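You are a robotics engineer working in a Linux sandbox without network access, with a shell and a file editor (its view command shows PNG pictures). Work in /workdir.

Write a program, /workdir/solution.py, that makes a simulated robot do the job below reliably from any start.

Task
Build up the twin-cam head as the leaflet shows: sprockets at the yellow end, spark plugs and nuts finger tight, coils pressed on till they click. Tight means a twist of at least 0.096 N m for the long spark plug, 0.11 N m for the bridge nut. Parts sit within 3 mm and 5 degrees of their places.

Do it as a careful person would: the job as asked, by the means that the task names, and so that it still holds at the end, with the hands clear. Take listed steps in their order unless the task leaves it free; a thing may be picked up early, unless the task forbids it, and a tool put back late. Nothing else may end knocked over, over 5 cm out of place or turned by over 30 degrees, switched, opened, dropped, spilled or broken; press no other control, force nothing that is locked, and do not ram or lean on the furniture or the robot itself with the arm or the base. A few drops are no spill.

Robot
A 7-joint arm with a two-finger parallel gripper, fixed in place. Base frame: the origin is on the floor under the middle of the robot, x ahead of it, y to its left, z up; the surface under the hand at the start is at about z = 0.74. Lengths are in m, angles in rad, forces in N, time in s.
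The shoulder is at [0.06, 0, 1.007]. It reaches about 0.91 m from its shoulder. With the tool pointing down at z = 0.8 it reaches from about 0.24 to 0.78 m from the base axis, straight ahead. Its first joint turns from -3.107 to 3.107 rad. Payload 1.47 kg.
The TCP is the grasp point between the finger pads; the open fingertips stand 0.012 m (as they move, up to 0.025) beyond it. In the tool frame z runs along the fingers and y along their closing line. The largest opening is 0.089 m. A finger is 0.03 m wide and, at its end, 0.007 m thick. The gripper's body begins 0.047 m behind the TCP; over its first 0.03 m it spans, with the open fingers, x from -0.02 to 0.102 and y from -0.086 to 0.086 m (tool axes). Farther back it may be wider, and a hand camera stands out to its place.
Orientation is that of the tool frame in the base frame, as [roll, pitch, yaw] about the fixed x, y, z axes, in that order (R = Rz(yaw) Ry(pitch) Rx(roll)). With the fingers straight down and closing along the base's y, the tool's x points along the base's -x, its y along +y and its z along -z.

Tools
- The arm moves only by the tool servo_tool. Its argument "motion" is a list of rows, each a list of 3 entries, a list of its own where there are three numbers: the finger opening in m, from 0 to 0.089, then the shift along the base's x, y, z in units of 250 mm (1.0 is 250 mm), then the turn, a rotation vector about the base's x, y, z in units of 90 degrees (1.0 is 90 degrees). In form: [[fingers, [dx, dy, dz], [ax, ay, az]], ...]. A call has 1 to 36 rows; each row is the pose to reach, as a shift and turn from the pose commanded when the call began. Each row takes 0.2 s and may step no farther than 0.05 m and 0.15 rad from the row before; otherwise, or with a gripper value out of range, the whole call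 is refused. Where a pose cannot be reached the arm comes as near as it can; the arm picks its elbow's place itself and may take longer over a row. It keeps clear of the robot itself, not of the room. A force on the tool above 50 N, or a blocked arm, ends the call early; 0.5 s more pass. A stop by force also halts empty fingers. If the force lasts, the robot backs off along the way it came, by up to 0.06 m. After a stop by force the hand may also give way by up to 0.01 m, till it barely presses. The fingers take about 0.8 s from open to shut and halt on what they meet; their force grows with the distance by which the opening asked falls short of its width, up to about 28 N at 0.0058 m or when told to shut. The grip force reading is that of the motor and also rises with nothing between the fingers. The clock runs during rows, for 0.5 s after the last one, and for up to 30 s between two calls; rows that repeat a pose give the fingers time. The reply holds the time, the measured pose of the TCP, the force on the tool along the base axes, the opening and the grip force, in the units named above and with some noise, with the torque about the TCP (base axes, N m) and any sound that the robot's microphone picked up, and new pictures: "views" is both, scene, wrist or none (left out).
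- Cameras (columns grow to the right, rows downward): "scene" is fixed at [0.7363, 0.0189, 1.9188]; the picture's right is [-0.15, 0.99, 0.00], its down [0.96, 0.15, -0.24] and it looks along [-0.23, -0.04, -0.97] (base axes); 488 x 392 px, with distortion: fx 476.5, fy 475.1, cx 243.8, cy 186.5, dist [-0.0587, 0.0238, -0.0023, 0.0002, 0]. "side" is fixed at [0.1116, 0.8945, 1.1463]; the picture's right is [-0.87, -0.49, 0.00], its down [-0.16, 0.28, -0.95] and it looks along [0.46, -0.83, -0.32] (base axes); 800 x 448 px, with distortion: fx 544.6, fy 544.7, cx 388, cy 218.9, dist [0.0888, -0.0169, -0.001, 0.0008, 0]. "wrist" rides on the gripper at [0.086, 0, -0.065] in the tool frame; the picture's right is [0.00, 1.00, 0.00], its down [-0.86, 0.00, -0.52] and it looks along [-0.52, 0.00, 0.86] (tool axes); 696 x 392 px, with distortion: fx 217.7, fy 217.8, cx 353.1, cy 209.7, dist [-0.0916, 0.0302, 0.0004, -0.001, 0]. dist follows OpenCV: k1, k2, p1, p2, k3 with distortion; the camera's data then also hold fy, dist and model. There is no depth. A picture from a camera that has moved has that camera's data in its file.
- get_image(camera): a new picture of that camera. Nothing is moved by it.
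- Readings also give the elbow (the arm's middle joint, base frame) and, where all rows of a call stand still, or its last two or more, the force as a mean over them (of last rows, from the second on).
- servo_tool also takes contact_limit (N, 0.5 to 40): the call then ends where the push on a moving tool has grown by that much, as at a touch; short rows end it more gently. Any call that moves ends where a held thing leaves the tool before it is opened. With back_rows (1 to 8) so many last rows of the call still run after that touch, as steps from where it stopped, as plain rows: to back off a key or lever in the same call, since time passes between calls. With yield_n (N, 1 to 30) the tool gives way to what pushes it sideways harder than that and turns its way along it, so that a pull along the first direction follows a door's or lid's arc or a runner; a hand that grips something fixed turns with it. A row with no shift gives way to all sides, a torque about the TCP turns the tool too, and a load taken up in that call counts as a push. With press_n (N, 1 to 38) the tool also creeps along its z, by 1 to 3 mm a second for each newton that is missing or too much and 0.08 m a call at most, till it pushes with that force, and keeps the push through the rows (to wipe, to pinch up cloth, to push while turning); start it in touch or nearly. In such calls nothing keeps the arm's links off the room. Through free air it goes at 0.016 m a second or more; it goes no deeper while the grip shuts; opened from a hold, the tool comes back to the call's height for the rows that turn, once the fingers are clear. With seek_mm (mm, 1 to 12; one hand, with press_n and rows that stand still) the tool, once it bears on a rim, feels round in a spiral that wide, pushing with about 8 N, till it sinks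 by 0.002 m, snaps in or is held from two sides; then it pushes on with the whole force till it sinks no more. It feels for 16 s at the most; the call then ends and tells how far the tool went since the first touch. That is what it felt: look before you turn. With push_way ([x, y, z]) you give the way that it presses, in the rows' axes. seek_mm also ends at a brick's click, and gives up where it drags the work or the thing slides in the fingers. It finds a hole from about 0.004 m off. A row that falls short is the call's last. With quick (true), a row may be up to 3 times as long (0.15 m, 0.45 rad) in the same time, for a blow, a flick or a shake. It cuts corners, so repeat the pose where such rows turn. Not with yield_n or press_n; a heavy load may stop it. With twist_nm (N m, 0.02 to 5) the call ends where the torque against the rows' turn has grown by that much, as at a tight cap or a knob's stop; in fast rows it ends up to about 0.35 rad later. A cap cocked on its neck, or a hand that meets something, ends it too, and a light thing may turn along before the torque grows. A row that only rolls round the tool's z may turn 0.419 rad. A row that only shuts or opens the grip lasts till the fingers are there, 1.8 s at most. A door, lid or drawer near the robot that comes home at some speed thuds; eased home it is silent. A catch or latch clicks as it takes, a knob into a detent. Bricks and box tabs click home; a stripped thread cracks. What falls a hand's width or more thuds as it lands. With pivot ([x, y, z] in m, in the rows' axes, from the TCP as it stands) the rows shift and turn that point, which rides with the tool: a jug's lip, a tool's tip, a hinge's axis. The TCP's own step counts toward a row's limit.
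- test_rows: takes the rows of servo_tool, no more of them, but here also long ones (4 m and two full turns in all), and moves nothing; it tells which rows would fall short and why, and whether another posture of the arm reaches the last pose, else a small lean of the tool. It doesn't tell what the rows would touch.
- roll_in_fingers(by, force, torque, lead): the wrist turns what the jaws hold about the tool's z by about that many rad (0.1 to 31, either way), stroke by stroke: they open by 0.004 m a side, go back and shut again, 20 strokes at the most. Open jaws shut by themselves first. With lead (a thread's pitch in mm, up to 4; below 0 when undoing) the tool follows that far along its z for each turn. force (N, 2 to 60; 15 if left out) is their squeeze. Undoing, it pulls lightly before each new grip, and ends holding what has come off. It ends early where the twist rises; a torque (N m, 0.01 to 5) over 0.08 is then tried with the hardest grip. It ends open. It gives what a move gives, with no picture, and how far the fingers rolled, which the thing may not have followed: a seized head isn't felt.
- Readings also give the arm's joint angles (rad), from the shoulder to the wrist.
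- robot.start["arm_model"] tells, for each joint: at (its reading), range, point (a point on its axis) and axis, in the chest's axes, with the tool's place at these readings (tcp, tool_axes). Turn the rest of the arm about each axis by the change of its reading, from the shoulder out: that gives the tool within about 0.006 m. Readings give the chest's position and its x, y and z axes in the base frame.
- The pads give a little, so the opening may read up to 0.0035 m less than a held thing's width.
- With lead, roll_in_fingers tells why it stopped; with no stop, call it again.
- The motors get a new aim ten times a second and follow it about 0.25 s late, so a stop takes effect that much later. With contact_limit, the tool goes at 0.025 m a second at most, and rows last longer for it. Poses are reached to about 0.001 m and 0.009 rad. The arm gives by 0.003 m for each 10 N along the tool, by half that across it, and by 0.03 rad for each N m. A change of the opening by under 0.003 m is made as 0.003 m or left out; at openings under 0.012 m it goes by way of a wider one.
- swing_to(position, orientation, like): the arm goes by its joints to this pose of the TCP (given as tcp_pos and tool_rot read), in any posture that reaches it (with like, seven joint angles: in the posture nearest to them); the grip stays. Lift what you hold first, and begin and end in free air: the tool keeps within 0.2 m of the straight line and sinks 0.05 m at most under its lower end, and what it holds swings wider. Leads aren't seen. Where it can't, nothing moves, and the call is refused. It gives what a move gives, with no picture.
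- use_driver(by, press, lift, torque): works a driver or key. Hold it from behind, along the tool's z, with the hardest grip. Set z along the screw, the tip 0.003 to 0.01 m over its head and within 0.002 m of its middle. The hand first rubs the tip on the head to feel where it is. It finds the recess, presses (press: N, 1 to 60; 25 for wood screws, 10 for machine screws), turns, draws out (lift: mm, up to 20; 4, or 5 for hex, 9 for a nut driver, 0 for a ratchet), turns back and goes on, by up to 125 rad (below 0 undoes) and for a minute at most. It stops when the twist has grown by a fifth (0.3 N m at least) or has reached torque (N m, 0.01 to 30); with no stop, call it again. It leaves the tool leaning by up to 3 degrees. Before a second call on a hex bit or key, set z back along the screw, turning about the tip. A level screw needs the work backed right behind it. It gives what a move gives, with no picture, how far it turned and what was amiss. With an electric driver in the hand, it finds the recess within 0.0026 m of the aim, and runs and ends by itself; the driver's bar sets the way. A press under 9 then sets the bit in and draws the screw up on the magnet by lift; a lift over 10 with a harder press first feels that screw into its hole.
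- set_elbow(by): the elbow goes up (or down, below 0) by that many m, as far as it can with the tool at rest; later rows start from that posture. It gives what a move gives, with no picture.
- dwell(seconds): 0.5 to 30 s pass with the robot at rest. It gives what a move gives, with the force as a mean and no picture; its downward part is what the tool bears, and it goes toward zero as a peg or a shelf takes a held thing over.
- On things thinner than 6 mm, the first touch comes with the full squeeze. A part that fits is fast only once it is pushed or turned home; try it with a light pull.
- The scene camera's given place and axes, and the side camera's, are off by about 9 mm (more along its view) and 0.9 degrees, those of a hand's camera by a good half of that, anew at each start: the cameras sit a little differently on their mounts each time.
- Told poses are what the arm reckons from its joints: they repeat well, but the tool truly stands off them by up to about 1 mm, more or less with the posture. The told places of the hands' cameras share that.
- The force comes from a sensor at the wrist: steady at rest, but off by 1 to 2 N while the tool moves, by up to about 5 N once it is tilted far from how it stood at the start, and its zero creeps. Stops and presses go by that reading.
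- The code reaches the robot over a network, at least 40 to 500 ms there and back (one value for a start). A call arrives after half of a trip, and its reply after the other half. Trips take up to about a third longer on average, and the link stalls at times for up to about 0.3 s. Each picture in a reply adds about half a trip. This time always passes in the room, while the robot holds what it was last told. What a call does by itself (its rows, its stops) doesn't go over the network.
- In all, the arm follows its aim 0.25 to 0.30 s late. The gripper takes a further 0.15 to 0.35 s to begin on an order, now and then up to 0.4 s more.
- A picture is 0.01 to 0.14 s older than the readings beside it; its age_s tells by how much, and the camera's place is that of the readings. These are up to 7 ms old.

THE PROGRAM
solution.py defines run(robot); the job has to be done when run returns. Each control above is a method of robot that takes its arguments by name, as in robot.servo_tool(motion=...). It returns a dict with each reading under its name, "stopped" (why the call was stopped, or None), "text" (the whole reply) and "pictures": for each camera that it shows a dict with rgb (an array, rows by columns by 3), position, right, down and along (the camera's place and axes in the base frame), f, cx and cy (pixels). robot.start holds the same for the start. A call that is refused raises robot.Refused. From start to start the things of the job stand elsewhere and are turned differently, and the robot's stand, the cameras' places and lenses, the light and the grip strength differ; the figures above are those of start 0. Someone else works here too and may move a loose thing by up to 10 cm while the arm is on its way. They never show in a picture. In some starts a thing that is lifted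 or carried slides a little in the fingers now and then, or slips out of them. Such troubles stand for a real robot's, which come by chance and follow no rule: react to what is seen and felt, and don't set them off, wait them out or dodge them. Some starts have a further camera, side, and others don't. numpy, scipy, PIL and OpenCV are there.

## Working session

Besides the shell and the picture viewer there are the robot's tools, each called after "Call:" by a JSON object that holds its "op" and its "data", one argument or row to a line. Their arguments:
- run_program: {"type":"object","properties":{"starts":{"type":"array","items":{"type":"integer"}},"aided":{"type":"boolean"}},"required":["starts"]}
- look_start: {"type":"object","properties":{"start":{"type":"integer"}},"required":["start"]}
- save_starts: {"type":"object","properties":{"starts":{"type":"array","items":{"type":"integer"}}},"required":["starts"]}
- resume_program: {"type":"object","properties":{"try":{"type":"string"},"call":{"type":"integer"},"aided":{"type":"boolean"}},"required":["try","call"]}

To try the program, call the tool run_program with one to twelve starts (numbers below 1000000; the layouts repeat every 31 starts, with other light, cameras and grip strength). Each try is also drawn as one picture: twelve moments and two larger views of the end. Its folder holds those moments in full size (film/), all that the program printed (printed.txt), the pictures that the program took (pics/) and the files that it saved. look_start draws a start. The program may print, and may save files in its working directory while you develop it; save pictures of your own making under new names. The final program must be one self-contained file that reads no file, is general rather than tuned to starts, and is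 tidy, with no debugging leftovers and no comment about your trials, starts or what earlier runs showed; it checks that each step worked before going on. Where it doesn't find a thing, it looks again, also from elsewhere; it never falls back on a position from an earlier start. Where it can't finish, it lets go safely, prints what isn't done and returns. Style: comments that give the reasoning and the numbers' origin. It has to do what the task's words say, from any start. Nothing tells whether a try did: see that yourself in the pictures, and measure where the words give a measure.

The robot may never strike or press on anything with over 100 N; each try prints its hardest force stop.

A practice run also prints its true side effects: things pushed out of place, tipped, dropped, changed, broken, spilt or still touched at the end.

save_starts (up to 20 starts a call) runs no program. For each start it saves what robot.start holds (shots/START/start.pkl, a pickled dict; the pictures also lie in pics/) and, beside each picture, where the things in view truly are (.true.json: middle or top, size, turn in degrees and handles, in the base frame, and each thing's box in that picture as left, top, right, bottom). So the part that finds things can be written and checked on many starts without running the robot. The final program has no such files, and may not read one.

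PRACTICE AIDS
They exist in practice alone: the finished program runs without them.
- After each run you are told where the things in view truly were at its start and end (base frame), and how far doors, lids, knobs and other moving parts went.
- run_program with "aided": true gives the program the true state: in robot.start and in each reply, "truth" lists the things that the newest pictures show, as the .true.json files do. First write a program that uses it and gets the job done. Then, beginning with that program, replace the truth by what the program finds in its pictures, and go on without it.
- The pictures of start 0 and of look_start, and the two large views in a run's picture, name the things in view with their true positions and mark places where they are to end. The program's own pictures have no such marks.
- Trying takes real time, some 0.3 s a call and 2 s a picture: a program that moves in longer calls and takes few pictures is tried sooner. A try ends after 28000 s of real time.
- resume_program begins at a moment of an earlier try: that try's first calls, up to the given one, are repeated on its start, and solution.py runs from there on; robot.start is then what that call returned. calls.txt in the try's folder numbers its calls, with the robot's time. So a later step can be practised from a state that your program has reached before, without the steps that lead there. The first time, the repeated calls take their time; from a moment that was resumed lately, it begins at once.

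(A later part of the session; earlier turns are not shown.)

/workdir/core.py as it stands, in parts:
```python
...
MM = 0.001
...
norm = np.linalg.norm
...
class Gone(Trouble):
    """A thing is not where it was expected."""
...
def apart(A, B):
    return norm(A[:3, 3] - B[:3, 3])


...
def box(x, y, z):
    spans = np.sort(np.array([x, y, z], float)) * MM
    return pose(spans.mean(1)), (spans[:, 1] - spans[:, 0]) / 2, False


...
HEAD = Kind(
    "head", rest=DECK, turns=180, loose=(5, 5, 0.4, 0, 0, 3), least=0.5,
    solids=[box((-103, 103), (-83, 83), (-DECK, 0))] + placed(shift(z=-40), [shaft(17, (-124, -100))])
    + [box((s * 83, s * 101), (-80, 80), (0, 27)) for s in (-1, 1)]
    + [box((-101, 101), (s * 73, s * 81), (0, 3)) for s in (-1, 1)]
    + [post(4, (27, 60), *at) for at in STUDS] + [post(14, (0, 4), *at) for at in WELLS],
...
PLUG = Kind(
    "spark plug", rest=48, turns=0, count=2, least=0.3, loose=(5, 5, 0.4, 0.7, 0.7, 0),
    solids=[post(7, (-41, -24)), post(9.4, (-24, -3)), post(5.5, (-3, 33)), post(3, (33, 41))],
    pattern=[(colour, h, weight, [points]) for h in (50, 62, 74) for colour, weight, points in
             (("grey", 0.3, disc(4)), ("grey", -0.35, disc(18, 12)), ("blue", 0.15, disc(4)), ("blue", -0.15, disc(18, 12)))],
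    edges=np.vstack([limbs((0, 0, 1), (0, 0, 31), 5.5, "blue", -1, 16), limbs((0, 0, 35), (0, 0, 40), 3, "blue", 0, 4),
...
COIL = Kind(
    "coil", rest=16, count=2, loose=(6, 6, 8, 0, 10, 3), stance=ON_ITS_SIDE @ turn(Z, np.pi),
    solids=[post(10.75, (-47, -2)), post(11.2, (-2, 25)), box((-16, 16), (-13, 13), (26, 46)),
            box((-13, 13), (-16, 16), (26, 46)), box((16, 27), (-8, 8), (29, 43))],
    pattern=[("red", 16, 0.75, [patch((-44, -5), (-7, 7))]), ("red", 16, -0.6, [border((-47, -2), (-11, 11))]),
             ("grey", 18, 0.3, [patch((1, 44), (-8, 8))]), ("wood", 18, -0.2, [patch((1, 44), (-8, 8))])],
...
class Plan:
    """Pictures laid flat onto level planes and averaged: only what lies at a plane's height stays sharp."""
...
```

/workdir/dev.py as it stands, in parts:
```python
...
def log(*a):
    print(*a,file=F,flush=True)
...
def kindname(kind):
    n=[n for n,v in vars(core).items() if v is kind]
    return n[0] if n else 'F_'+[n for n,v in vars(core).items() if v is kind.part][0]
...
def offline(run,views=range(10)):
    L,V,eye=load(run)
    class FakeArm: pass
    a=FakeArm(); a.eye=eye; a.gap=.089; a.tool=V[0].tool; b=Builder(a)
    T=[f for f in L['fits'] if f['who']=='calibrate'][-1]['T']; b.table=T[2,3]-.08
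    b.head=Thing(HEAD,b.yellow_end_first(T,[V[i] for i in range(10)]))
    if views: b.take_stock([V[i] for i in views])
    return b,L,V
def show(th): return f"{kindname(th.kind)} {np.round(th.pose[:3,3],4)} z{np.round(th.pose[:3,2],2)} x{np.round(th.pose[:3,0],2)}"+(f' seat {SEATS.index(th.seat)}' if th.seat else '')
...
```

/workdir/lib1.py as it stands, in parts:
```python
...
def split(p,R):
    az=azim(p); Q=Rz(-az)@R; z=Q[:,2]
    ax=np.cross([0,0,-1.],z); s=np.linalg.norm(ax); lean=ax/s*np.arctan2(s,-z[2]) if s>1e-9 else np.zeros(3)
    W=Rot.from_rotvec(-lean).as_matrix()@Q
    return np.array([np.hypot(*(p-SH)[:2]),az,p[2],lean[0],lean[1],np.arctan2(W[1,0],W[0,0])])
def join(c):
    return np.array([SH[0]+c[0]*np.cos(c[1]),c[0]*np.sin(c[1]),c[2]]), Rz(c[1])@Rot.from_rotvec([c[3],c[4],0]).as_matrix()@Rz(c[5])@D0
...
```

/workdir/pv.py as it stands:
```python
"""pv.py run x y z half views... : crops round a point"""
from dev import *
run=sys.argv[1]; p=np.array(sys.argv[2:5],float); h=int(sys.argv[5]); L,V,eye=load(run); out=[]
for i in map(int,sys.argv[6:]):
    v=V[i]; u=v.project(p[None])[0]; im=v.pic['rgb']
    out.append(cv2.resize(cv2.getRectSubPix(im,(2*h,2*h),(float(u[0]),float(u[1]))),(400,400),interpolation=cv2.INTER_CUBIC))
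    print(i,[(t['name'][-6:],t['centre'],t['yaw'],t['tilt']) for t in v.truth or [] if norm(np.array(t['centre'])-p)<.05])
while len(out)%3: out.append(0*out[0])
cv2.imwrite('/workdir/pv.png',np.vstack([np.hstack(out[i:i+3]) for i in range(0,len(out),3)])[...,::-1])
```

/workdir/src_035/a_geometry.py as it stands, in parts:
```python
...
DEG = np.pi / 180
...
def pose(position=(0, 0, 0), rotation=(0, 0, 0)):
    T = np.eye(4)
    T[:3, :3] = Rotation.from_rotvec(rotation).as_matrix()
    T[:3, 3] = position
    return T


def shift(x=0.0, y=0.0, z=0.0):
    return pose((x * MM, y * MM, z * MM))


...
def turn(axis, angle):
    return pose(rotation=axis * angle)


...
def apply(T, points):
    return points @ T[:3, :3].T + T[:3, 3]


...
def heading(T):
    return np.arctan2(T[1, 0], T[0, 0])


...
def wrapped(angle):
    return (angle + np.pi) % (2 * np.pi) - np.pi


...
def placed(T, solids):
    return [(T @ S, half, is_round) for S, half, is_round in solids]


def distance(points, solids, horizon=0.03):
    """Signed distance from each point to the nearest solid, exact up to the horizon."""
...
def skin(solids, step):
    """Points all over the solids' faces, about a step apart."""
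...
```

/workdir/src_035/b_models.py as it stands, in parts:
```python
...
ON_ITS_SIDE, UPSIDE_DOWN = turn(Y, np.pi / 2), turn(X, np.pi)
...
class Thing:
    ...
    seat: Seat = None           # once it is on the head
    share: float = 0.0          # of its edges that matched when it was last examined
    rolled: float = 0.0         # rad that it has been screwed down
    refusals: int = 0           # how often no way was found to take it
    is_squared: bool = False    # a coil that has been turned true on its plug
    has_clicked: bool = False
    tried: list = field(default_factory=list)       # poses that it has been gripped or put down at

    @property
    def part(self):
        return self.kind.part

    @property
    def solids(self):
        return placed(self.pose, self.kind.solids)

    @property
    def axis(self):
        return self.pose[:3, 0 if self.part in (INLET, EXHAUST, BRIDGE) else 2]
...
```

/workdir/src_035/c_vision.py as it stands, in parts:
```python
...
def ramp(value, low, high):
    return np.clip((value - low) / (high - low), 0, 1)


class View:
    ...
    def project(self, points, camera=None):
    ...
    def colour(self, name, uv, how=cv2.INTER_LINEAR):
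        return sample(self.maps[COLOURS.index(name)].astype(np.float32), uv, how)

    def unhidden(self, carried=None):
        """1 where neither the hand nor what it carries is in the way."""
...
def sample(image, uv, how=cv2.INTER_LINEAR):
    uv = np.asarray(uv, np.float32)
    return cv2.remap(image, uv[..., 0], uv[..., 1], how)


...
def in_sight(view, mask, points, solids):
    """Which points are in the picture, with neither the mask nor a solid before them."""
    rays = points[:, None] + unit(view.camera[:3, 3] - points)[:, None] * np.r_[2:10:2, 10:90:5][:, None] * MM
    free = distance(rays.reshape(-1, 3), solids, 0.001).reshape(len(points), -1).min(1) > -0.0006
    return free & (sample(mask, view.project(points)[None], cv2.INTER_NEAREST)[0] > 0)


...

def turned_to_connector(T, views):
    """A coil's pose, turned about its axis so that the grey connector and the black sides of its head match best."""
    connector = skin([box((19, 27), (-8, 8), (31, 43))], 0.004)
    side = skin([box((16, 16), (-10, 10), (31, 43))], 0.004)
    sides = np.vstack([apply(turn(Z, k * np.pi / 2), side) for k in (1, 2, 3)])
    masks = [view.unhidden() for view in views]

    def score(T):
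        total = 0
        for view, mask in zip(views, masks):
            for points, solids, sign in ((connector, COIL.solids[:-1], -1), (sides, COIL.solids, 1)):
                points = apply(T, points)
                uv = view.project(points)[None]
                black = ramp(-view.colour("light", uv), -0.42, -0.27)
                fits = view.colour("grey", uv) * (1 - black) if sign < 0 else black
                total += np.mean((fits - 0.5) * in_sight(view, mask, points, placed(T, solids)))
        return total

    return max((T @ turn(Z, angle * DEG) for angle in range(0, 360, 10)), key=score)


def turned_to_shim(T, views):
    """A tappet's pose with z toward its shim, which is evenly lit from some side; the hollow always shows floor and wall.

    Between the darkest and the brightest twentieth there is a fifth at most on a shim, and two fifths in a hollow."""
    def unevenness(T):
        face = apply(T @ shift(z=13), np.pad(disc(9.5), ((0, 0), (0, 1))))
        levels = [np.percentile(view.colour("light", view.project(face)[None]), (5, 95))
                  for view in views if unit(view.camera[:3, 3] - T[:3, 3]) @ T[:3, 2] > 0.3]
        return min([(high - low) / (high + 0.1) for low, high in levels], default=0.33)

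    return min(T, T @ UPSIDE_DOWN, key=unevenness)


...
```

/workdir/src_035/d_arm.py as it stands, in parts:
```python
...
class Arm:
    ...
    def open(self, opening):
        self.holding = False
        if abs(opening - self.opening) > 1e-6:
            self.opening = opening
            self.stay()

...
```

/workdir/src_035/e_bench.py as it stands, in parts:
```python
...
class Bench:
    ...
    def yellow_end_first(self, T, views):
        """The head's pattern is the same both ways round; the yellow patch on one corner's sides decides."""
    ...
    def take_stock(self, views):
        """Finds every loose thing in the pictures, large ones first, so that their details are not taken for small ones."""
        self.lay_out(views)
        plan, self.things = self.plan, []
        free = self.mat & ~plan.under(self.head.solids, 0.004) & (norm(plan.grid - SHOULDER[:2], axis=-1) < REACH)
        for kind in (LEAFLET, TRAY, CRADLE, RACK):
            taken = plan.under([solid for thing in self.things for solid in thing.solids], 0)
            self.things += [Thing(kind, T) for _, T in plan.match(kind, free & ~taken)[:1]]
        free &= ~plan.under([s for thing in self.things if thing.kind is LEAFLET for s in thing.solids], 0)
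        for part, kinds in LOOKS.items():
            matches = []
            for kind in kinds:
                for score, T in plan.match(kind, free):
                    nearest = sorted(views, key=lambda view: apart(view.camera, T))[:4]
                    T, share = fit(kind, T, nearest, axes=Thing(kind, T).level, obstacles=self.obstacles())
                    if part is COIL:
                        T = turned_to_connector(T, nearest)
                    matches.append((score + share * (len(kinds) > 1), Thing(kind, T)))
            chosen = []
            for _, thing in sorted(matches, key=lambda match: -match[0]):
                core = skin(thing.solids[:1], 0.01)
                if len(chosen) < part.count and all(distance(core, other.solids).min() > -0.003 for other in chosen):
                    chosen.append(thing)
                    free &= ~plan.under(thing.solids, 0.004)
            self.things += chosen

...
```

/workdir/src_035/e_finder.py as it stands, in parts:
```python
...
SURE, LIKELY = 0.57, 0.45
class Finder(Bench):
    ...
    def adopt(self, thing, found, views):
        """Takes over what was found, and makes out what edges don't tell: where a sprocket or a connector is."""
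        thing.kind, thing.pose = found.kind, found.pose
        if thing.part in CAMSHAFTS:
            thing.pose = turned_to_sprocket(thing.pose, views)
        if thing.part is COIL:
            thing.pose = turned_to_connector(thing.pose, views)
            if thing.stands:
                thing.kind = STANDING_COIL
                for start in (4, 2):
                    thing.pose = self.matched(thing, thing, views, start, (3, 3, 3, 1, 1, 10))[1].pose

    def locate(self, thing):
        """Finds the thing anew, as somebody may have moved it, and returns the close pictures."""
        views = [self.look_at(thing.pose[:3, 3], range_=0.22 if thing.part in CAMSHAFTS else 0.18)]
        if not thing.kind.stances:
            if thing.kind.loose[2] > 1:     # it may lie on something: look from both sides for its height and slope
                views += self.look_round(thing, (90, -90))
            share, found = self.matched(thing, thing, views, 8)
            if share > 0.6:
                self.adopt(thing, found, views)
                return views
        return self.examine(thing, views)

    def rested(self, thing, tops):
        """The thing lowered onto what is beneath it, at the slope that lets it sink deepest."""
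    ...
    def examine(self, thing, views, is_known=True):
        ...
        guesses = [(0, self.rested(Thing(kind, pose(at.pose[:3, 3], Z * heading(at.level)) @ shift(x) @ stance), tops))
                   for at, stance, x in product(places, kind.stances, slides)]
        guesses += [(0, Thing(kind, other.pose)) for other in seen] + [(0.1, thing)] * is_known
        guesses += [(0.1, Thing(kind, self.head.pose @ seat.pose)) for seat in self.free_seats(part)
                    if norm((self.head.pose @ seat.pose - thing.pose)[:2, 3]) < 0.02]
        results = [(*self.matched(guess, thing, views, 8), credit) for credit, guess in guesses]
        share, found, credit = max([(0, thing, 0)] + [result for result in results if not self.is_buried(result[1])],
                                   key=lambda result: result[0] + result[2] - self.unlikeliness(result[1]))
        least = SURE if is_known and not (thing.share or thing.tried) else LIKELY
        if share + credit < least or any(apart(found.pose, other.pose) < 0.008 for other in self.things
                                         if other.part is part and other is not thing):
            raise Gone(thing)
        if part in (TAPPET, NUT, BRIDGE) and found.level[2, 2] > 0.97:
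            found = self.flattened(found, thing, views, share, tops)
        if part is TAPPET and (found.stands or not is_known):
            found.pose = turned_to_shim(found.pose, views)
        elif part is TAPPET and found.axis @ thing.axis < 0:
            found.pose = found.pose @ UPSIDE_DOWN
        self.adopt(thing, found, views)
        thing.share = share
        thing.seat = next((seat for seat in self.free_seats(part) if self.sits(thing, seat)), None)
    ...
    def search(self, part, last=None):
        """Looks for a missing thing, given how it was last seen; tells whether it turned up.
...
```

View /workdir/pv.png

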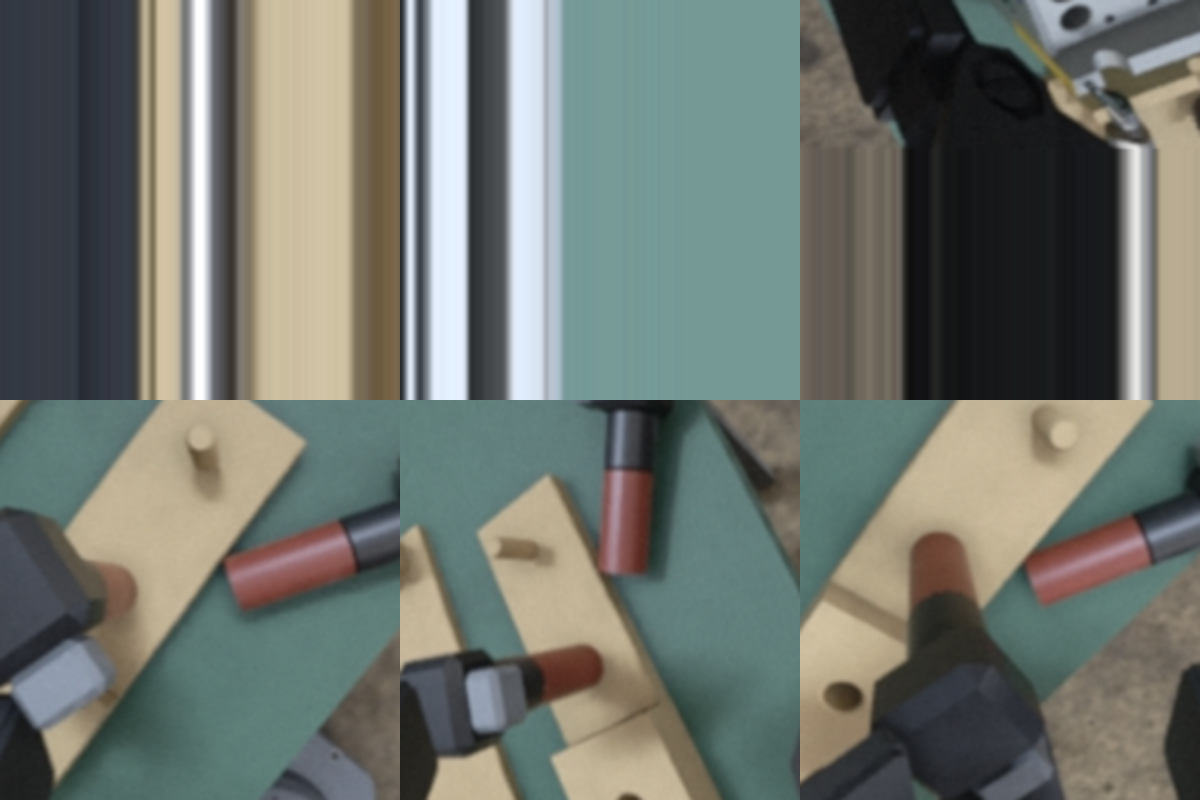

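```bash
cd /workdir && python3 - <<'E'
import re
p='src/c_vision.py'; s=open(p).read()
s=s.replace('''    """A coil's pose, turned about its axis so that the grey connector and the black sides of its head match best."""
''','''    """A coil's pose, turned so that the grey connector and the black sides of its head match best.

    Its red boot looks the same from both ends, so a lying coil is also tried end for end about the boot's middle."""
''')
s=s.replace('''    return max((T @ turn(Z, angle * DEG) for angle in range(0, 360, 10)), key=score)
''','''    ends = [T] if T[2, 2] > 0.75 else [T, T @ shift(z=-49) @ UPSIDE_DOWN]
    return max((end @ turn(Z, angle * DEG) for end, angle in product(ends, range(0, 360, 10))), key=score)
''')
open(p,'w').write(s)
p='src/e_bench.py'; s=open(p).read()
s=s.replace('''                core = skin(thing.solids[:1], 0.01)
                if len(chosen) < part.count and all(distance(core, other.solids).min() > -0.003 for other in chosen):
''','''                if len(chosen) < part.count and not any(map(thing.overlaps, chosen)):
''')
open(p,'w').write(s)
p='src/b_models.py'; s=open(p).read()
s=s.replace('''    @property
    def axis(self):
''','''    def overlaps(self, other):
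        """Two matches are of one thing if the main body of one reaches 3 mm into the other."""
        body = skin(self.solids[:1], 0.01)
        return distance(np.vstack([body, body.mean(0), self.pose[:3, 3]]), other.solids).min() < -0.003

    @property
    def axis(self):
''')
open(p,'w').write(s)
E
cat src/a_geometry.py | sed -n 1,178p
```

```text
"""Builds up the twin-cam head in the leaflet's order: plugs, tappets, camshafts, bridges, nuts, coils.

All seeing is done with the wrist camera. Every thing has a small model: a colour pattern that finds it
in pictures laid flat onto the table, edges that fix its pose, and solids that the hand has to keep clear
of. Sizes were measured in close pictures and are written in mm; poses are 4 x 4 matrices in m.
"""
import heapq
from contextlib import suppress
from dataclasses import dataclass, field, replace
from functools import cached_property, lru_cache
from itertools import islice, product, takewhile

import cv2
import numpy as np
from scipy import fft, ndimage, sparse
from scipy.optimize import least_squares
from scipy.sparse.csgraph import dijkstra
from scipy.spatial.transform import Rotation

MM = 0.001
DEG = np.pi / 180
X, Y, Z = np.eye(3)
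inv = np.linalg.inv
norm = np.linalg.norm


class Trouble(Exception):
    """A step did not work out."""


class Short(Trouble):
    """The arm could not take a pose from the posture it was in."""


class Gone(Trouble):
    """A thing is not where it was expected."""

    def __init__(self, thing):
        super().__init__(f"the {thing.kind.name} is not where it was expected")
        self.thing = thing


class Missing(Exception):
    """A thing is nowhere to be seen."""


# ---------------------------------------------------------------- frames and solids

def pose(position=(0, 0, 0), rotation=(0, 0, 0)):
    T = np.eye(4)
    T[:3, :3] = Rotation.from_rotvec(rotation).as_matrix()
    T[:3, 3] = position
    return T


def shift(x=0.0, y=0.0, z=0.0):
    return pose((x * MM, y * MM, z * MM))


def raised(T, mm):
    return shift(z=mm) @ T


def turn(axis, angle):
    return pose(rotation=axis * angle)


def nudged(T, step):
    """T moved by six numbers in its own frame: a shift and a rotation vector."""
    return T @ pose(step[:3], step[3:])


def apply(T, points):
    return points @ T[:3, :3].T + T[:3, 3]


def spin(A, B):
    """The rotation vector, in base axes, that takes A's orientation to B's."""
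    return Rotation.from_matrix(B[:3, :3] @ A[:3, :3].T).as_rotvec()


def between(A, B, share):
    T = pose(rotation=spin(A, B) * share) @ A
    T[:3, 3] = A[:3, 3] + share * (B[:3, 3] - A[:3, 3])
    return T


def heading(T):
    return np.arctan2(T[1, 0], T[0, 0])


def apart(A, B):
    return norm(A[:3, 3] - B[:3, 3])


def wrapped(angle):
    return (angle + np.pi) % (2 * np.pi) - np.pi


def unit(v):
    return v / (norm(v, axis=-1, keepdims=True) + 1e-12)


# A solid is (pose, half sizes, whether it is a cylinder about its own z).

def box(x, y, z):
    spans = np.sort(np.array([x, y, z], float)) * MM
    return pose(spans.mean(1)), (spans[:, 1] - spans[:, 0]) / 2, False


def post(radius, z, x=0, y=0):
    return shift(x, y, np.mean(z)), np.array([radius, radius, abs(z[1] - z[0]) / 2]) * MM, True


def shaft(radius, x):
    return placed(turn(Y, np.pi / 2), [post(radius, x)])[0]


def placed(T, solids):
    return [(T @ S, half, is_round) for S, half, is_round in solids]


def distance(points, solids, horizon=0.03):
    """Signed distance from each point to the nearest solid, exact up to the horizon."""
    nearest, points = np.full(len(points), horizon), points.T.copy()
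    low, high = points.min(1) - horizon, points.max(1) + horizon
    for S, half, is_round in solids:
        extent = np.abs(S[:3, :3]) @ half
        if max(*(low - S[:3, 3] - extent), *(S[:3, 3] - extent - high)) > 0:
            continue
        q = np.abs(S[:3, :3].T @ (points - S[:3, 3:]))
        d = np.array([np.sqrt(q[0] ** 2 + q[1] ** 2), q[2]]) - half[1:, None] if is_round else q - half[:, None]
        near = np.flatnonzero(d.max(0) < nearest)
        d = d[:, near]
        nearest[near] = np.minimum(nearest[near], norm(np.maximum(d, 0), axis=0) + np.minimum(d.max(0), 0))
    return nearest


def skin(solids, step):
    """Points all over the solids' faces, about a step apart."""
    points = []
    for S, half, is_round in solids:
        grid = np.stack(np.meshgrid(*[np.linspace(-1, 1, int(2 * h / step) + 2) for h in half]), -1).reshape(-1, 3)
        grid = grid[np.abs(grid).max(1) > 0.999]
        if is_round:
            grid[:, :2] = unit(grid[:, :2]) * np.abs(grid[:, :2]).max(1, keepdims=True)
        points.append(apply(S, grid * half))
    return np.vstack(points)


# ---------------------------------------------------------------- the hand

TIP = 25.0                 # mm from the TCP to the fingertips at openings up to 30 mm
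OPEN = 0.089
DOWN = turn(X, np.pi)      # fingers down, camera toward the base's +x


def tip_length(gap):
    """The fingers ride on 55 mm links, so their tips draw back from 25 to 12 mm as they open."""
    return np.sqrt(55 ** 2 - (gap / MM / 2 - 9) ** 2) - 30


@lru_cache(maxsize=None)
def hand_points(gap_mm):
    """Points on what the camera sees of the hand, and on the rest of it, in the tool frame."""
    tip, inner = tip_length(gap_mm * MM), gap_mm / 2
    fingers, links = [], []
    for s in (-1, 1):
        fingers += [box((-15, 15), (s * inner, s * (inner + 8)), (tip - 4, tip)),
                    box((-15, 15), (s * inner, s * (inner + 11.5)), (tip - 42, tip - 5))]
        links += [box((-15, 15), (s * (inner + 2), s * (inner + 24)), (tip - 56, tip - 38)),
                  box((-15, 15), (s * (inner + 5), s * (inner + 48)), (tip - 75, tip - 52))]
    palm = [box((-26, 37), (-52, 52), (-78, -47))]
    body = [box((-38, 38), (-52, 52), (-150, -78)), box((-62, -38), (-18, 18), (-120, -78))]
    camera = [box((68, 110), (-18, 18), (-97, -50)), box((38, 85), (-9, 9), (-128, -75))]
    # No stud fits between points that are 7 mm apart.
    return (np.vstack([skin(fingers, 0.004), skin(links + palm, 0.007)]),
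            np.vstack([skin(body + camera, 0.007), skin([post(50, (-300, -150))], 0.014)]))
```

```bash
cd /workdir && python3 - <<'E'
p='src/e_finder.py'; s=open(p).read()
s=s.replace('''        least = SURE if is_known and not (thing.share or thing.tried) else LIKELY
        if share + credit < least or any(apart(found.pose, other.pose) < 0.008 for other in self.things
                                         if other.part is part and other is not thing):
            raise Gone(thing)
''','''        if share + credit < (SURE if is_known and not (thing.share or thing.tried) else LIKELY):
            raise Gone(thing)
''')
s=s.replace('''        self.adopt(thing, found, views)
        thing.share = share
''','''        self.adopt(thing, found, views)
        if sum(other.part is part and apart(thing.pose, other.pose) < 0.008 for other in self.things) > 1:
            raise Gone(thing)       # what was found is its neighbour
        thing.share = share
''')
open(p,'w').write(s)
E
./build.sh; cat > d29.py <<'E'
"""offline stock vs truth"""
from dev import *
import core
for run in sys.argv[1:]:
    t0=time.time(); cands=[]
    m0=Plan.match
    def match(self,kind,*a,**k):
        r=m0(self,kind,*a,**k)
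        if kind.part in (COIL,PLUG): cands.extend((kindname(kind),round(s,2),T[:3,3]) for s,T in r)
        return r
    Plan.match=match
    b,L,V=offline(run); Plan.match=m0
    truth={}
    for v in L['views'][:19]:
        for t in v['truth'] or []: truth[(t['name'],tuple(np.round(t['centre'],2)))]=t
    out=[]
    for th in b.things:
        if th.part in (COIL,PLUG):
            ts=[t for t in truth.values() if ('coil' if th.part is COIL else 'plug') in t['name']]
            d=min([norm(np.array(t['centre'])-th.pose[:3,3]) for t in ts] or [9])
            out.append(f'{kindname(th.kind)} {d*1000:.0f}'+(f' {np.round(th.pose[:3,3],3)}' if d>.008 else ''))
    print(run,len(b.things),out,[(n[:6],s) for n,s,p in cands],round(time.time()-t0),flush=True)
E
python3 d29.py 036_start94 031_start63 027_start32
```

```text
036_start94 24 ['COIL 7', 'STANDING_COIL 6', 'PLUG 1', 'PLUG 1'] [('COIL', np.float32(0.83)), ('COIL', np.float32(0.57)), ('COIL', np.float32(0.5)), ('COIL', np.float32(0.45)), ('STANDI', np.float32(0.81)), ('STANDI', np.float32(0.71)), ('PLUG', np.float32(0.82)), ('PLUG', np.float32(0.8)), ('PLUG', np.float32(0.45)), ('PLUG', np.float32(0.42)), ('PLUG', np.float32(0.38))] 12
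031_start63 24 ['COIL 7', 'STANDING_COIL 7', 'PLUG 1', 'PLUG 1'] [('COIL', np.float32(0.86)), ('COIL', np.float32(0.59)), ('COIL', np.float32(0.53)), ('COIL', np.float32(0.47)), ('STANDI', np.float32(0.83)), ('STANDI', np.float32(0.74)), ('PLUG', np.float32(0.83)), ('PLUG', np.float32(0.81)), ('PLUG', np.float32(0.39)), ('PLUG', np.float32(0.37)), ('PLUG', np.float32(0.36))] 12
027_start32 24 ['COIL 6', 'STANDING_COIL 7', 'PLUG 1', 'PLUG 1'] [('COIL', np.float32(0.86)), ('COIL', np.float32(0.59)), ('COIL', np.float32(0.49)), ('COIL', np.float32(0.46)), ('STANDI', np.float32(0.83)), ('STANDI', np.float32(0.79)), ('PLUG', np.float32(0.83)), ('PLUG', np.float32(0.81)), ('PLUG', np.float32(0.49)), ('PLUG', np.float32(0.43)), ('PLUG', np.float32(0.41))] 13
```

```bash
cd /workdir && cat > d29.py <<'E'
"""offline stock vs truth"""
from dev import *
import core,builtins
for run in sys.argv[1:]:
    t0=time.time(); lists=[]
    def srt(x,**k):
        r=builtins.sorted(x,**k)
        if r and isinstance(r[0],tuple) and isinstance(r[0][1],Thing): lists.append(r)
        return r
    core.sorted=srt
    try: b,L,V=offline(run)
    except Exception as e: print(run,'ERR',e); continue
    truth={}
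    for v in L['views'][:19]:
        for t in v['truth'] or []: truth[(t['name'],tuple(np.round(t['centre'],2)))]=t
    out=[]
    for r in lists:
        part=r[0][1].part; ch=[(s,t) for s,t in r if t in b.things]
        rest=[(s,t) for s,t in r if t not in b.things]
        far=[s for s,t in rest if not any(t.overlaps(c) for _,c in ch)]
        riv=[cs-s for s,t in rest for cs,c in ch if t.overlaps(c) and t.kind is not c.kind]
        ts=[t for t in truth.values() if part.name.split()[-1] in t['name']]
        d=max(min([norm(np.array(t['centre'])-th.pose[:3,3]) for t in ts] or [0]) for _,th in ch)
        if part in (COIL,PLUG) or far and ch[-1][0]-far[0]<.2 or len(ch)<part.count:
            out.append(f"{part.name[-4:]} {''.join('S' if t.stands else 'L' for _,t in ch)} d{d*1000:.0f} {ch[-1][0]:.2f}/{(far or [0])[0]:.2f}"+(f' riv {min(riv):.2f}' if riv else ''))
    print(run,int(run.split('start')[1])%31,len(b.things),' | '.join(out),flush=True)
E
R=($(ls runs | grep -E '^0(2[4-7]|3[0135-6])_')); export OMP_NUM_THREADS=1 OPENBLAS_NUM_THREADS=1; n=${#R[@]}; (python3 d29.py ${R[@]:0:n/2} > d29a.txt 2>&1 &) ; timeout 570 python3 d29.py ${R[@]:n/2} > d29b.txt 2>&1; sort -k2,2n d29a.txt d29b.txt
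```

```text
024_start18 ERR 'FakeArm' object has no attribute 'opening'
026_start18 ERR 'FakeArm' object has no attribute 'opening'
027_start31 0 23 haft L d18 0.92/0.82 | coil LL d7 1.61/0.00 riv 0.84 | plug SS d1 1.62/1.13 | nut SSS d0 0.37/0.00
031_start62 0 24 haft L d18 0.96/0.84 | coil LL d7 1.65/0.00 riv 0.80 | plug SS d1 1.71/0.81 | nut SSSS d0 0.40/0.36
035_start80 ERR 'FakeArm' object has no attribute 'opening'
036_start93 0 24 haft L d19 0.93/0.83 | coil LL d7 1.61/0.00 riv 0.80 | plug SS d2 1.69/0.85 | nut SSSS d0 0.39/0.31
025_start1 1 24 coil LS d8 1.43/0.00 riv 0.65 | plug SS d2 1.78/0.78
027_start32 1 24 coil LS d7 1.42/0.00 riv 0.57 | plug SS d1 1.71/1.11
031_start63 1 24 haft L d11 0.68/0.48 | coil LS d7 1.39/0.00 riv 0.59 | plug SS d1 1.70/0.70
036_start94 1 24 coil LS d7 1.29/0.00 riv 0.58 | plug SS d1 1.75/0.77
027_start33 2 24 haft L d17 0.98/0.91 | coil LL d7 1.52/0.00 riv 0.57 | plug SS d1 1.77/1.45
031_start64 2 24 haft L d18 0.96/0.90 | coil LL d7 1.51/0.00 riv 0.56 | plug SS d1 1.67/0.47
036_start95 2 24 haft L d17 0.97/0.92 | coil LL d7 1.52/0.00 riv 0.53 | plug SS d2 1.69/1.45
027_start34 3 24 haft L d18 0.97/0.88 | coil LL d6 1.72/0.00 riv 0.60 | plug SS d1 1.77/1.41
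036_start96 3 24 haft L d18 0.97/0.85 | coil LL d7 1.72/0.00 riv 0.62 | plug SS d1 1.72/1.10
026_start35 4 24 haft L d19 0.94/0.87 | coil LL d7 1.65/0.00 riv 0.65 | plug SS d1 1.78/0.56 | ppet SSSSSSSS d2 0.63/0.62 | nut SSSS d0 0.51/0.44
036_start97 4 24 haft L d18 0.94/0.85 | coil LL d7 1.66/0.00 riv 0.63 | plug SS d1 1.71/0.68 | nut SSSS d0 0.50/0.49
027_start36 5 22 haft L d12 0.67/0.56 | coil LL d7 1.69/0.00 riv 0.58 | plug SS d1 1.63/0.76 | nut SS d0 0.40/0.00
033_start67 5 24 haft L d12 0.68/0.54 | coil LL d7 1.69/0.00 riv 0.70 | plug SS d1 1.74/0.74
036_start98 5 24 haft L d11 0.70/0.59 | coil LL d7 1.75/0.00 riv 0.55 | plug SS d2 1.75/0.81
027_start37 6 23 haft L d18 0.94/0.85 | coil LL d7 1.69/0.00 riv 0.76 | plug SS d2 1.60/0.59 | nut SSS d0 0.43/0.00
033_start68 6 24 haft L d18 0.94/0.85 | coil LL d7 1.66/0.00 riv 0.77 | plug SS d2 1.74/0.70
027_start38 7 24 haft L d9 0.68/0.65 | coil LL d7 1.60/0.00 riv 0.07 | plug SS d2 1.67/0.97
033_start69 7 24 haft L d9 0.67/0.63 | coil SL d42 1.58/0.00 riv 0.00 | plug SS d2 1.56/1.01
035_start69 7 24 haft L d9 0.67/0.63 | coil LL d7 1.58/0.00 riv 0.05 | plug SS d1 1.49/0.96
030_start39 8 24 haft L d18 0.98/0.86 | coil LL d7 1.67/0.00 riv 0.53 | plug SS d1 1.77/1.00
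031_start39 8 24 haft L d18 0.98/0.85 | coil LL d7 1.69/0.00 riv 0.53 | plug SS d1 1.74/0.85
033_start70 8 24 haft L d19 0.93/0.83 | coil LL d7 1.68/0.00 riv 0.59 | plug SS d1 1.66/0.75 | ppet SSSSSSSS d2 0.67/0.47
030_start40 9 24 haft L d18 0.99/0.90 | coil LL d7 1.72/0.00 riv 0.67 | plug SS d1 1.69/0.72
033_start71 9 24 haft L d17 0.95/0.88 | coil LL d7 1.66/0.00 riv 0.75 | plug SS d2 1.62/1.16 | ppet SSSSSSSS d2 0.92/0.75
030_start41 10 24 haft L d18 0.99/0.88 | coil LL d6 1.63/0.00 riv 0.63 | plug SS d1 1.70/1.04 | nut SSSS d0 0.56/0.47
031_start41 10 24 haft L d18 0.99/0.87 | coil LL d6 1.63/0.00 riv 0.65 | plug SS d1 1.71/1.08 | nut SSSS d0 0.56/0.46
033_start72 10 24 haft L d17 0.92/0.83 | haft L d10 0.83/0.70 | coil LL d6 1.63/0.00 riv 0.67 | plug SS d1 1.67/0.72 | nut SSSS d0 0.50/0.45
024_start11 11 24 haft L d19 0.98/0.88 | coil LL d6 1.69/0.00 riv 0.40 | plug SS d1 1.53/0.73
026_start42 11 24 haft L d18 0.97/0.90 | coil LL d8 1.66/0.00 riv 0.50 | plug SS d1 1.51/0.74
027_start42 11 24 haft L d18 0.96/0.90 | coil LL d8 1.65/0.00 riv 0.46 | plug SS d2 1.52/0.75
033_start73 11 24 haft L d18 0.96/0.86 | coil LL d7 1.70/0.00 riv 0.37 | plug SS d2 1.55/1.19
035_start73 11 24 haft L d18 0.95/0.86 | coil LL d7 1.70/0.00 riv 0.37 | plug SS d2 1.53/0.64
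030_start43 12 24 haft L d17 0.89/0.85 | coil LL d7 1.68/0.00 riv 0.65 | plug SS d1 1.77/0.80
033_start74 12 24 haft L d17 0.91/0.85 | coil LL d7 1.67/0.00 riv 0.65 | plug SS d2 1.74/0.71
024_start13 13 24 haft L d18 1.00/0.90 | coil LL d8 1.68/0.00 riv 0.82 | plug SS d1 1.76/1.07 | nut SSSS d0 0.48/0.32
030_start44 13 24 haft L d18 0.96/0.88 | coil LL d7 1.67/0.00 riv 0.82 | plug SS d1 1.67/1.02
035_start75 13 24 haft L d16 0.99/0.90 | coil LL d5 1.69/0.00 riv 0.78 | plug SS d1 1.62/1.07 | nut SSSS d0 0.50/0.35
024_start14 14 24 haft L d19 0.93/0.75 | coil LL d7 1.56/0.00 riv 0.66 | plug SS d1 1.79/1.11 | nut SSSS d0 0.46/0.37
030_start45 14 24 coil LL d7 1.56/0.00 riv 0.64 | plug SS d1 1.79/1.10 | ppet SSSSSSSS d473 0.58/0.53 | nut SSSS d0 0.51/0.42
031_start45 14 24 coil LL d7 1.55/0.00 riv 0.65 | plug SS d1 1.80/1.12 | ppet SSSSSSSS d473 0.58/0.53 | nut SSSS d0 0.57/0.39
035_start76 14 24 coil LL d7 1.55/0.00 riv 0.61 | plug SS d2 1.81/1.20 | ppet SSSSSSSS d470 0.61/0.52 | nut SSSS d0 0.56/0.39
024_start15 15 24 haft L d17 0.97/0.83 | coil LL d6 1.69/0.00 riv 0.54 | plug SS d1 1.70/1.54
030_start46 15 24 haft L d18 0.93/0.82 | coil LL d8 1.66/0.00 riv 0.47 | plug SS d2 1.76/1.46
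035_start77 15 24 haft L d18 0.92/0.82 | coil LL d6 1.64/0.00 riv 0.47 | plug SS d1 1.62/1.11
024_start16 16 24 haft L d10 0.64/0.49 | coil LL d6 1.60/0.00 riv 0.37 | plug SS d1 1.46/0.68
030_start47 16 24 haft L d9 0.67/0.51 | coil LL d7 1.56/0.00 riv 0.36 | plug SS d1 1.55/0.61
035_start78 16 24 haft L d10 0.65/0.55 | coil LL d7 1.56/0.00 riv 0.37 | plug SS d1 1.41/0.61 | nut SSSS d0 0.49/0.37
024_start17 17 24 haft L d17 0.96/0.78 | coil LL d7 1.57/0.00 riv 0.47 | plug SS d1 1.71/1.18 | nut SSSS d0 0.50/0.41
025_start17 17 24 haft L d17 0.95/0.77 | coil LL d7 1.54/0.00 riv 0.47 | plug SS d1 1.70/1.31 | nut SSSS d0 0.43/0.38
031_start48 17 24 haft L d17 0.94/0.76 | coil LL d8 1.61/0.00 riv 0.48 | plug SS d2 1.74/1.40 | nut SSSS d0 0.40/0.39
035_start79 17 24 coil LL d7 1.59/0.00 riv 0.55 | plug SS d1 1.81/1.34 | nut SSSS d0 0.56/0.46
025_start18 18 24 haft L d18 1.04/0.97 | coil LL d48 1.69/0.00 riv 0.81 | plug SS d2 1.60/1.13
026_start49 18 24 haft L d17 1.02/0.95 | haft L d8 0.95/0.80 | coil LL d7 1.64/0.00 riv 0.80 | plug SS d2 1.64/0.78 | nut SSSS d0 0.62/0.61
024_start19 19 24 haft L d18 0.93/0.83 | coil LL d7 1.57/0.00 riv 0.66 | plug SS d2 1.56/0.89
031_start50 19 24 haft L d18 0.94/0.84 | coil LL d7 1.51/0.00 riv 0.62 | plug SS d1 1.75/1.06 | nut SSSS d0 0.51/0.34
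036_start81 19 24 haft L d18 0.95/0.86 | coil LL d7 1.59/0.00 riv 0.63 | plug SS d1 1.67/0.96 | nut SSSS d0 0.47/0.31
025_start20 20 24 haft L d12 0.69/0.52 | coil LL d7 1.63/0.00 riv 0.62 | plug SS d1 1.60/1.22 | nut SSSS d0 0.53/0.37
026_start20 20 24 haft L d14 0.69/0.51 | coil LL d7 1.63/0.00 riv 0.64 | plug SS d1 1.72/1.09 | nut SSSS d0 0.51/0.39
026_start51 20 24 coil LL d8 1.65/0.00 riv 0.63 | plug SS d1 1.61/0.78
036_start82 20 24 coil LL d7 1.66/0.00 riv 0.63 | plug SS d1 1.64/1.00 | nut SSSS d0 0.44/0.43
```

```bash
cd /workdir && cat > d30.py <<'E'
from dev import *
import core,builtins
for run in sys.argv[1:]:
    lists=[]
    def srt(x,**k):
        r=builtins.sorted(x,**k)
        if r and isinstance(r[0],tuple) and isinstance(r[0][1],Thing): lists.append(r)
        return r
    core.sorted=srt
    def mx(*a,**k):
        if getattr(k.get('key'),'__name__','')=='score':
            Ts=list(a[0]); sc=[k['key'](T) for T in Ts]; print('   ends',Ts[0][:3,3],round(builtins.max(sc[:36]),2),round(builtins.max(sc[36:] or [0]),2)); return Ts[np.argmax(sc)]
        return builtins.max(*a,**k)
    core.max=mx
    f0=core.fit
    def fit(kind,*a,**k):
        r=f0(kind,*a,**k)
        if kind.part is COIL: print('  fit',kindname(kind),round(r[1],2),[v.index for v in a[1]])
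        return r
    core.fit=fit
    b,L,V=offline(run); core.fit=f0
    truth={}
    for v in L['views'][:19]:
        for t in v['truth'] or []: truth[(t['name'],tuple(np.round(t['centre'],2)))]=t
    print(run,[(t['centre'],t['yaw'],t['tilt']) for t in truth.values() if 'coil' in t['name']])
    for r in lists:
        if r[0][1].part is COIL:
            for s,t in r: print(round(s,2),show(t))
E
python3 d30.py 033_start69 025_start18
```

```text
  fit COIL 0.82 [5, 6, 4, 3]
   ends [ 0.2378 -0.2658  0.7537] 1.09 -1.15
  fit COIL 0.81 [5, 4, 6, 3]
   ends [ 0.3318 -0.3356  0.7559] 1.57 -1.09
  fit COIL 0.72 [5, 4, 6, 3]
   ends [ 0.2491 -0.3121  0.7506] -1.09 0.86
  fit COIL 0.42 [5, 6, 4, 3]
   ends [ 0.2271 -0.2718  0.7571] 0.15 -1.03
  fit COIL 0.68 [5, 4, 6, 3]
   ends [ 0.3274 -0.3841  0.7529] -1.09 1.57
  fit STANDING_COIL 0.52 [5, 6, 4, 3]
   ends [ 0.2443 -0.2835  0.7973] 0.08 0
  fit STANDING_COIL 0.53 [5, 4, 6, 3]
   ends [ 0.2502 -0.3014  0.7932] -0.36 0
  fit STANDING_COIL 0.27 [5, 4, 6, 3]
   ends [ 0.3333 -0.3517  0.7983] -1.13 0
  fit STANDING_COIL 0.33 [5, 4, 6, 3]
   ends [ 0.332  -0.3702  0.7978] -1.21 0
033_start69 [([0.238, -0.266, 0.76], 14.0, 87), ([0.325, -0.335, 0.756], -39.0, 84)]
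1.76 STANDING_COIL [ 0.2443 -0.2835  0.7973] z[0.01 0.05 1.  ] x[-0.17  0.98 -0.04]
1.76 COIL [ 0.2378 -0.2658  0.7537] z[-0.27  0.96 -0.02] x[-0.01  0.02  1.  ]
1.58 COIL [ 0.3318 -0.3356  0.7559] z[0.09 0.99 0.07] x[-0.94  0.06  0.34]
1.56 STANDING_COIL [ 0.2502 -0.3014  0.7932] z[0.06 0.02 1.  ] x[-0.5  -0.87  0.04]
1.38 COIL [ 0.2384 -0.2644  0.7543] z[-0.22  0.97  0.07] x[ 0.01 -0.07  1.  ]
1.18 COIL [ 0.3317 -0.3354  0.7555] z[0.09 0.99 0.05] x[-0.94  0.06  0.34]
1.01 STANDING_COIL [ 0.3333 -0.3517  0.7983] z[ 0.05 -0.01  1.  ] x[-0.17  0.98  0.01]
1.0 STANDING_COIL [ 0.332  -0.3702  0.7978] z[0.05 0.06 1.  ] x[-0.5  -0.86  0.08]
0.94 COIL [ 0.2271 -0.2718  0.7571] z[-0.71  0.68  0.2 ] x[0.71 0.69 0.17]
  fit COIL 0.8 [0, 9, 1, 8]
   ends [ 0.3606 -0.7588  0.7619] -0.11 -0.04
  fit COIL 0.87 [0, 9, 8, 1]
   ends [ 0.2773 -0.7235  0.7571] 2.18 -0.84
  fit COIL 0.32 [0, 9, 8, 1]
   ends [ 0.3556 -0.7642  0.7602] -0.06 -1.93
  fit COIL 0.63 [0, 9, 8, 1]
   ends [ 0.3015 -0.7663  0.7545] -0.86 2.12
  fit COIL 0.36 [0, 9, 8, 1]
   ends [ 0.3195 -0.7403  0.7593] 0.57 -0.12
  fit STANDING_COIL 0.07 [0, 9, 8, 1]
   ends [ 0.3489 -0.7419  0.7996] -0.98 0
  fit STANDING_COIL 0.22 [0, 9, 8, 1]
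   ends [ 0.2913 -0.7339  0.8022] -0.65 0
025_start18 [([0.272, -0.728, 0.754], -61.0, 86), ([0.364, -0.753, 0.76], -40.0, 95)]
1.73 COIL [ 0.2773 -0.7235  0.7571] z[-0.51  0.86  0.03] x[0.17 0.06 0.98]
1.69 COIL [ 0.3234 -0.7272  0.7659] z[-0.76  0.65  0.08] x[-0.65 -0.76 -0.  ]
1.23 COIL [ 0.2772 -0.7238  0.7571] z[-0.5   0.87  0.05] x[0.18 0.04 0.98]
0.92 COIL [ 0.3556 -0.7642  0.7602] z[ 0.43 -0.9   0.07] x[0.77 0.4  0.5 ]
0.91 COIL [ 0.3195 -0.7403  0.7593] z[-0.99  0.17  0.04] x[0.12 0.49 0.87]
0.88 STANDING_COIL [ 0.3489 -0.7419  0.7996] z[-0.  0.  1.] x[ 0.17 -0.98  0.  ]
0.87 STANDING_COIL [ 0.2913 -0.7339  0.8022] z[0.01 0.   1.  ] x[-0.94 -0.34  0.01]
```

```bash
cd /workdir && python3 d30.py 036_start94 025_start1 | grep -A1 "fit STAND"; python3 pv.py 025_start18 0.35 -0.76 0.76 50 0 9 1
```

```text
  fit STANDING_COIL 0.31 [9, 0, 8, 1]
   ends [ 0.3343 -0.3703  0.791 ] -0.76 0
  fit STANDING_COIL 0.58 [8, 9, 0, 1]
   ends [ 0.3829 -0.318   0.8012] 1.27 0
--
  fit STANDING_COIL 0.27 [5, 4, 6, 3]
   ends [ 0.3372 -0.3672  0.7999] -0.9 0
  fit STANDING_COIL 0.63 [6, 5, 4, 3]
   ends [ 0.3845 -0.3173  0.801 ] 1.29 0
0 [('l coil', [0.364, -0.753, 0.76], -40.0, 95)]
9 [('l coil', [0.364, -0.753, 0.76], -40.0, 95)]
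1 [('l coil', [0.364, -0.753, 0.76], -40.0, 95)]
```

View /workdir/pv.png

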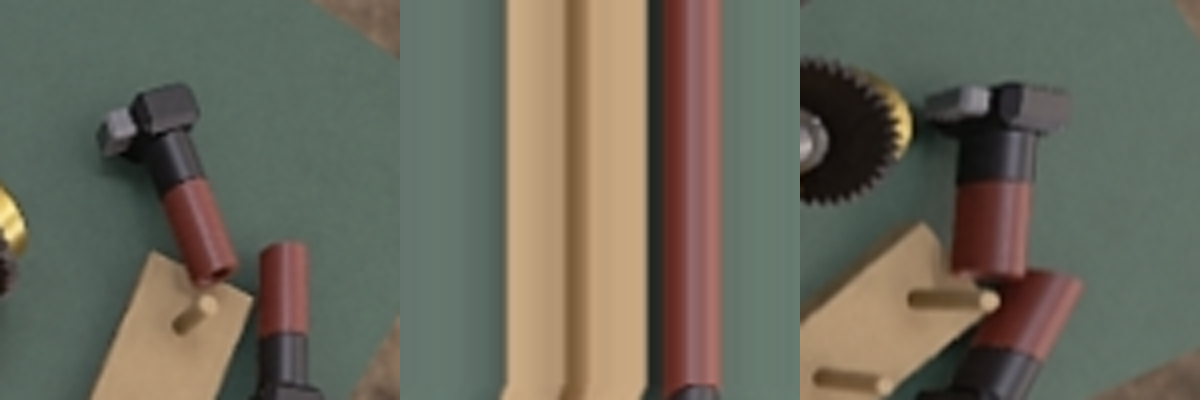

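```bash
cd /workdir && python3 - <<'E'
p='src/c_vision.py'; s=open(p).read()
a=s.index('def turned_to_connector'); b=s.index('def turned_to_shim')
s=s[:a]+'''def turned_to_connector(T, views):
    """A coil's pose, turned so that its neck, its grey connector and its head's black sides match best, and how well they do.

    Its red boot looks the same from both ends, so a lying coil is also tried end for end about the boot's middle."""
    neck = np.outer(np.arange(2, 44, 3) * MM, Z)
    connector = skin([box((19, 27), (-8, 8), (31, 43))], 0.004)
    side = skin([box((16, 16), (-10, 10), (31, 43))], 0.004)
    sides = np.vstack([apply(turn(Z, k * np.pi / 2), side) for k in (1, 2, 3)])
    masks = [view.unhidden() for view in views]

    def score(T):
        total = 0
        for view, mask in zip(views, masks):
            uv = view.project(apply(T, neck))[None]
            total += np.mean((np.maximum(view.colour("grey", uv), view.colour("dark", uv)) - 0.5) * sample(mask, uv))
            for points, solids, sign in ((connector, COIL.solids[:-1], -1), (sides, COIL.solids, 1)):
                points = apply(T, points)
                uv = view.project(points)[None]
                black = ramp(-view.colour("light", uv), -0.42, -0.27)
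                fits = view.colour("grey", uv) * (1 - black) if sign < 0 else black
                total += np.mean((fits - 0.5) * in_sight(view, mask, points, placed(T, solids)))
        return total / len(views)

    ends = [T] if T[2, 2] > 0.75 else [T, T @ shift(z=-49) @ UPSIDE_DOWN]
    best = max((end @ turn(Z, angle * DEG) for end, angle in product(ends, range(0, 360, 10))), key=score)
    return best, score(best)


'''+s[b:]
open(p,'w').write(s)
p='src/e_bench.py'; s=open(p).read()
s=s.replace('''                        T = turned_to_connector(T, nearest)
''','''                        T, likeness = turned_to_connector(T, nearest)
                        score += likeness
''')
open(p,'w').write(s)
p='src/e_finder.py'; s=open(p).read()
s=s.replace("thing.pose = turned_to_connector(thing.pose, views)","thing.pose, _ = turned_to_connector(thing.pose, views)")
open(p,'w').write(s)
p='dev.py'; s=open(p).read()
s=s.replace("    b.head=Thing(HEAD,b.yellow_end_first(T,[V[i] for i in range(10)]))\n","""    import re; hd=float(re.search(r'head \\[.*?\\] (\\S+)',open(f'/workdir/runs/{run}/log.txt').read())[1])
    b.head=Thing(HEAD,T if abs(wrapped(heading(T)-hd*DEG))<1 else T@turn(Z,np.pi))
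""")
open(p,'w').write(s)
p='d29.py'; s=open(p).read()
s=s.replace("if part in (COIL,PLUG) or far and ch[-1][0]-far[0]<.2 or len(ch)<part.count:","if part is COIL:")
open(p,'w').write(s)
E
./build.sh; R=($(ls runs | grep -E '^0(2[4-7]|3[0135-6])_')); export OMP_NUM_THREADS=1 OPENBLAS_NUM_THREADS=1; n=${#R[@]}; (python3 d29.py ${R[@]:0:n/2} > d29a.txt 2>&1 &) ; timeout 570 python3 d29.py ${R[@]:n/2} > d29b.txt 2>&1; sort -k2,2n d29a.txt d29b.txt | cut -c4- | sed 's/_start//;s/coil//' | paste - - 
```

```text
47 ERR could not convert string to float: '[0.5197'	39 ERR could not convert string to float: '['
41 ERR could not convert string to float: '['	45 ERR could not convert string to float: '[0.6199'
48 ERR could not convert string to float: '['	50 ERR could not convert string to float: '['
62 ERR could not convert string to float: '['	63 ERR could not convert string to float: '['
64 ERR could not convert string to float: '[0.5197'	67 ERR could not convert string to float: '['
68 ERR could not convert string to float: '['	69 ERR could not convert string to float: '[0.4199'
70 ERR could not convert string to float: '[0.5702'	71 ERR could not convert string to float: '['
72 ERR could not convert string to float: '['	73 ERR could not convert string to float: '['
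74 ERR could not convert string to float: '['	69 ERR could not convert string to float: '[0.4198'
73 ERR could not convert string to float: '['	75 ERR could not convert string to float: '['
76 ERR could not convert string to float: '[0.6188'	77 ERR could not convert string to float: '['
78 ERR could not convert string to float: '[0.5202'	79 ERR could not convert string to float: '['
80 ERR could not convert string to float: '['	81 ERR could not convert string to float: '['
82 ERR could not convert string to float: '['	93 ERR could not convert string to float: '['
94 ERR could not convert string to float: '['	95 ERR could not convert string to float: '[0.5203'
96 ERR could not convert string to float: '['	97 ERR could not convert string to float: '[0.62'
98 ERR could not convert string to float: '['	
```

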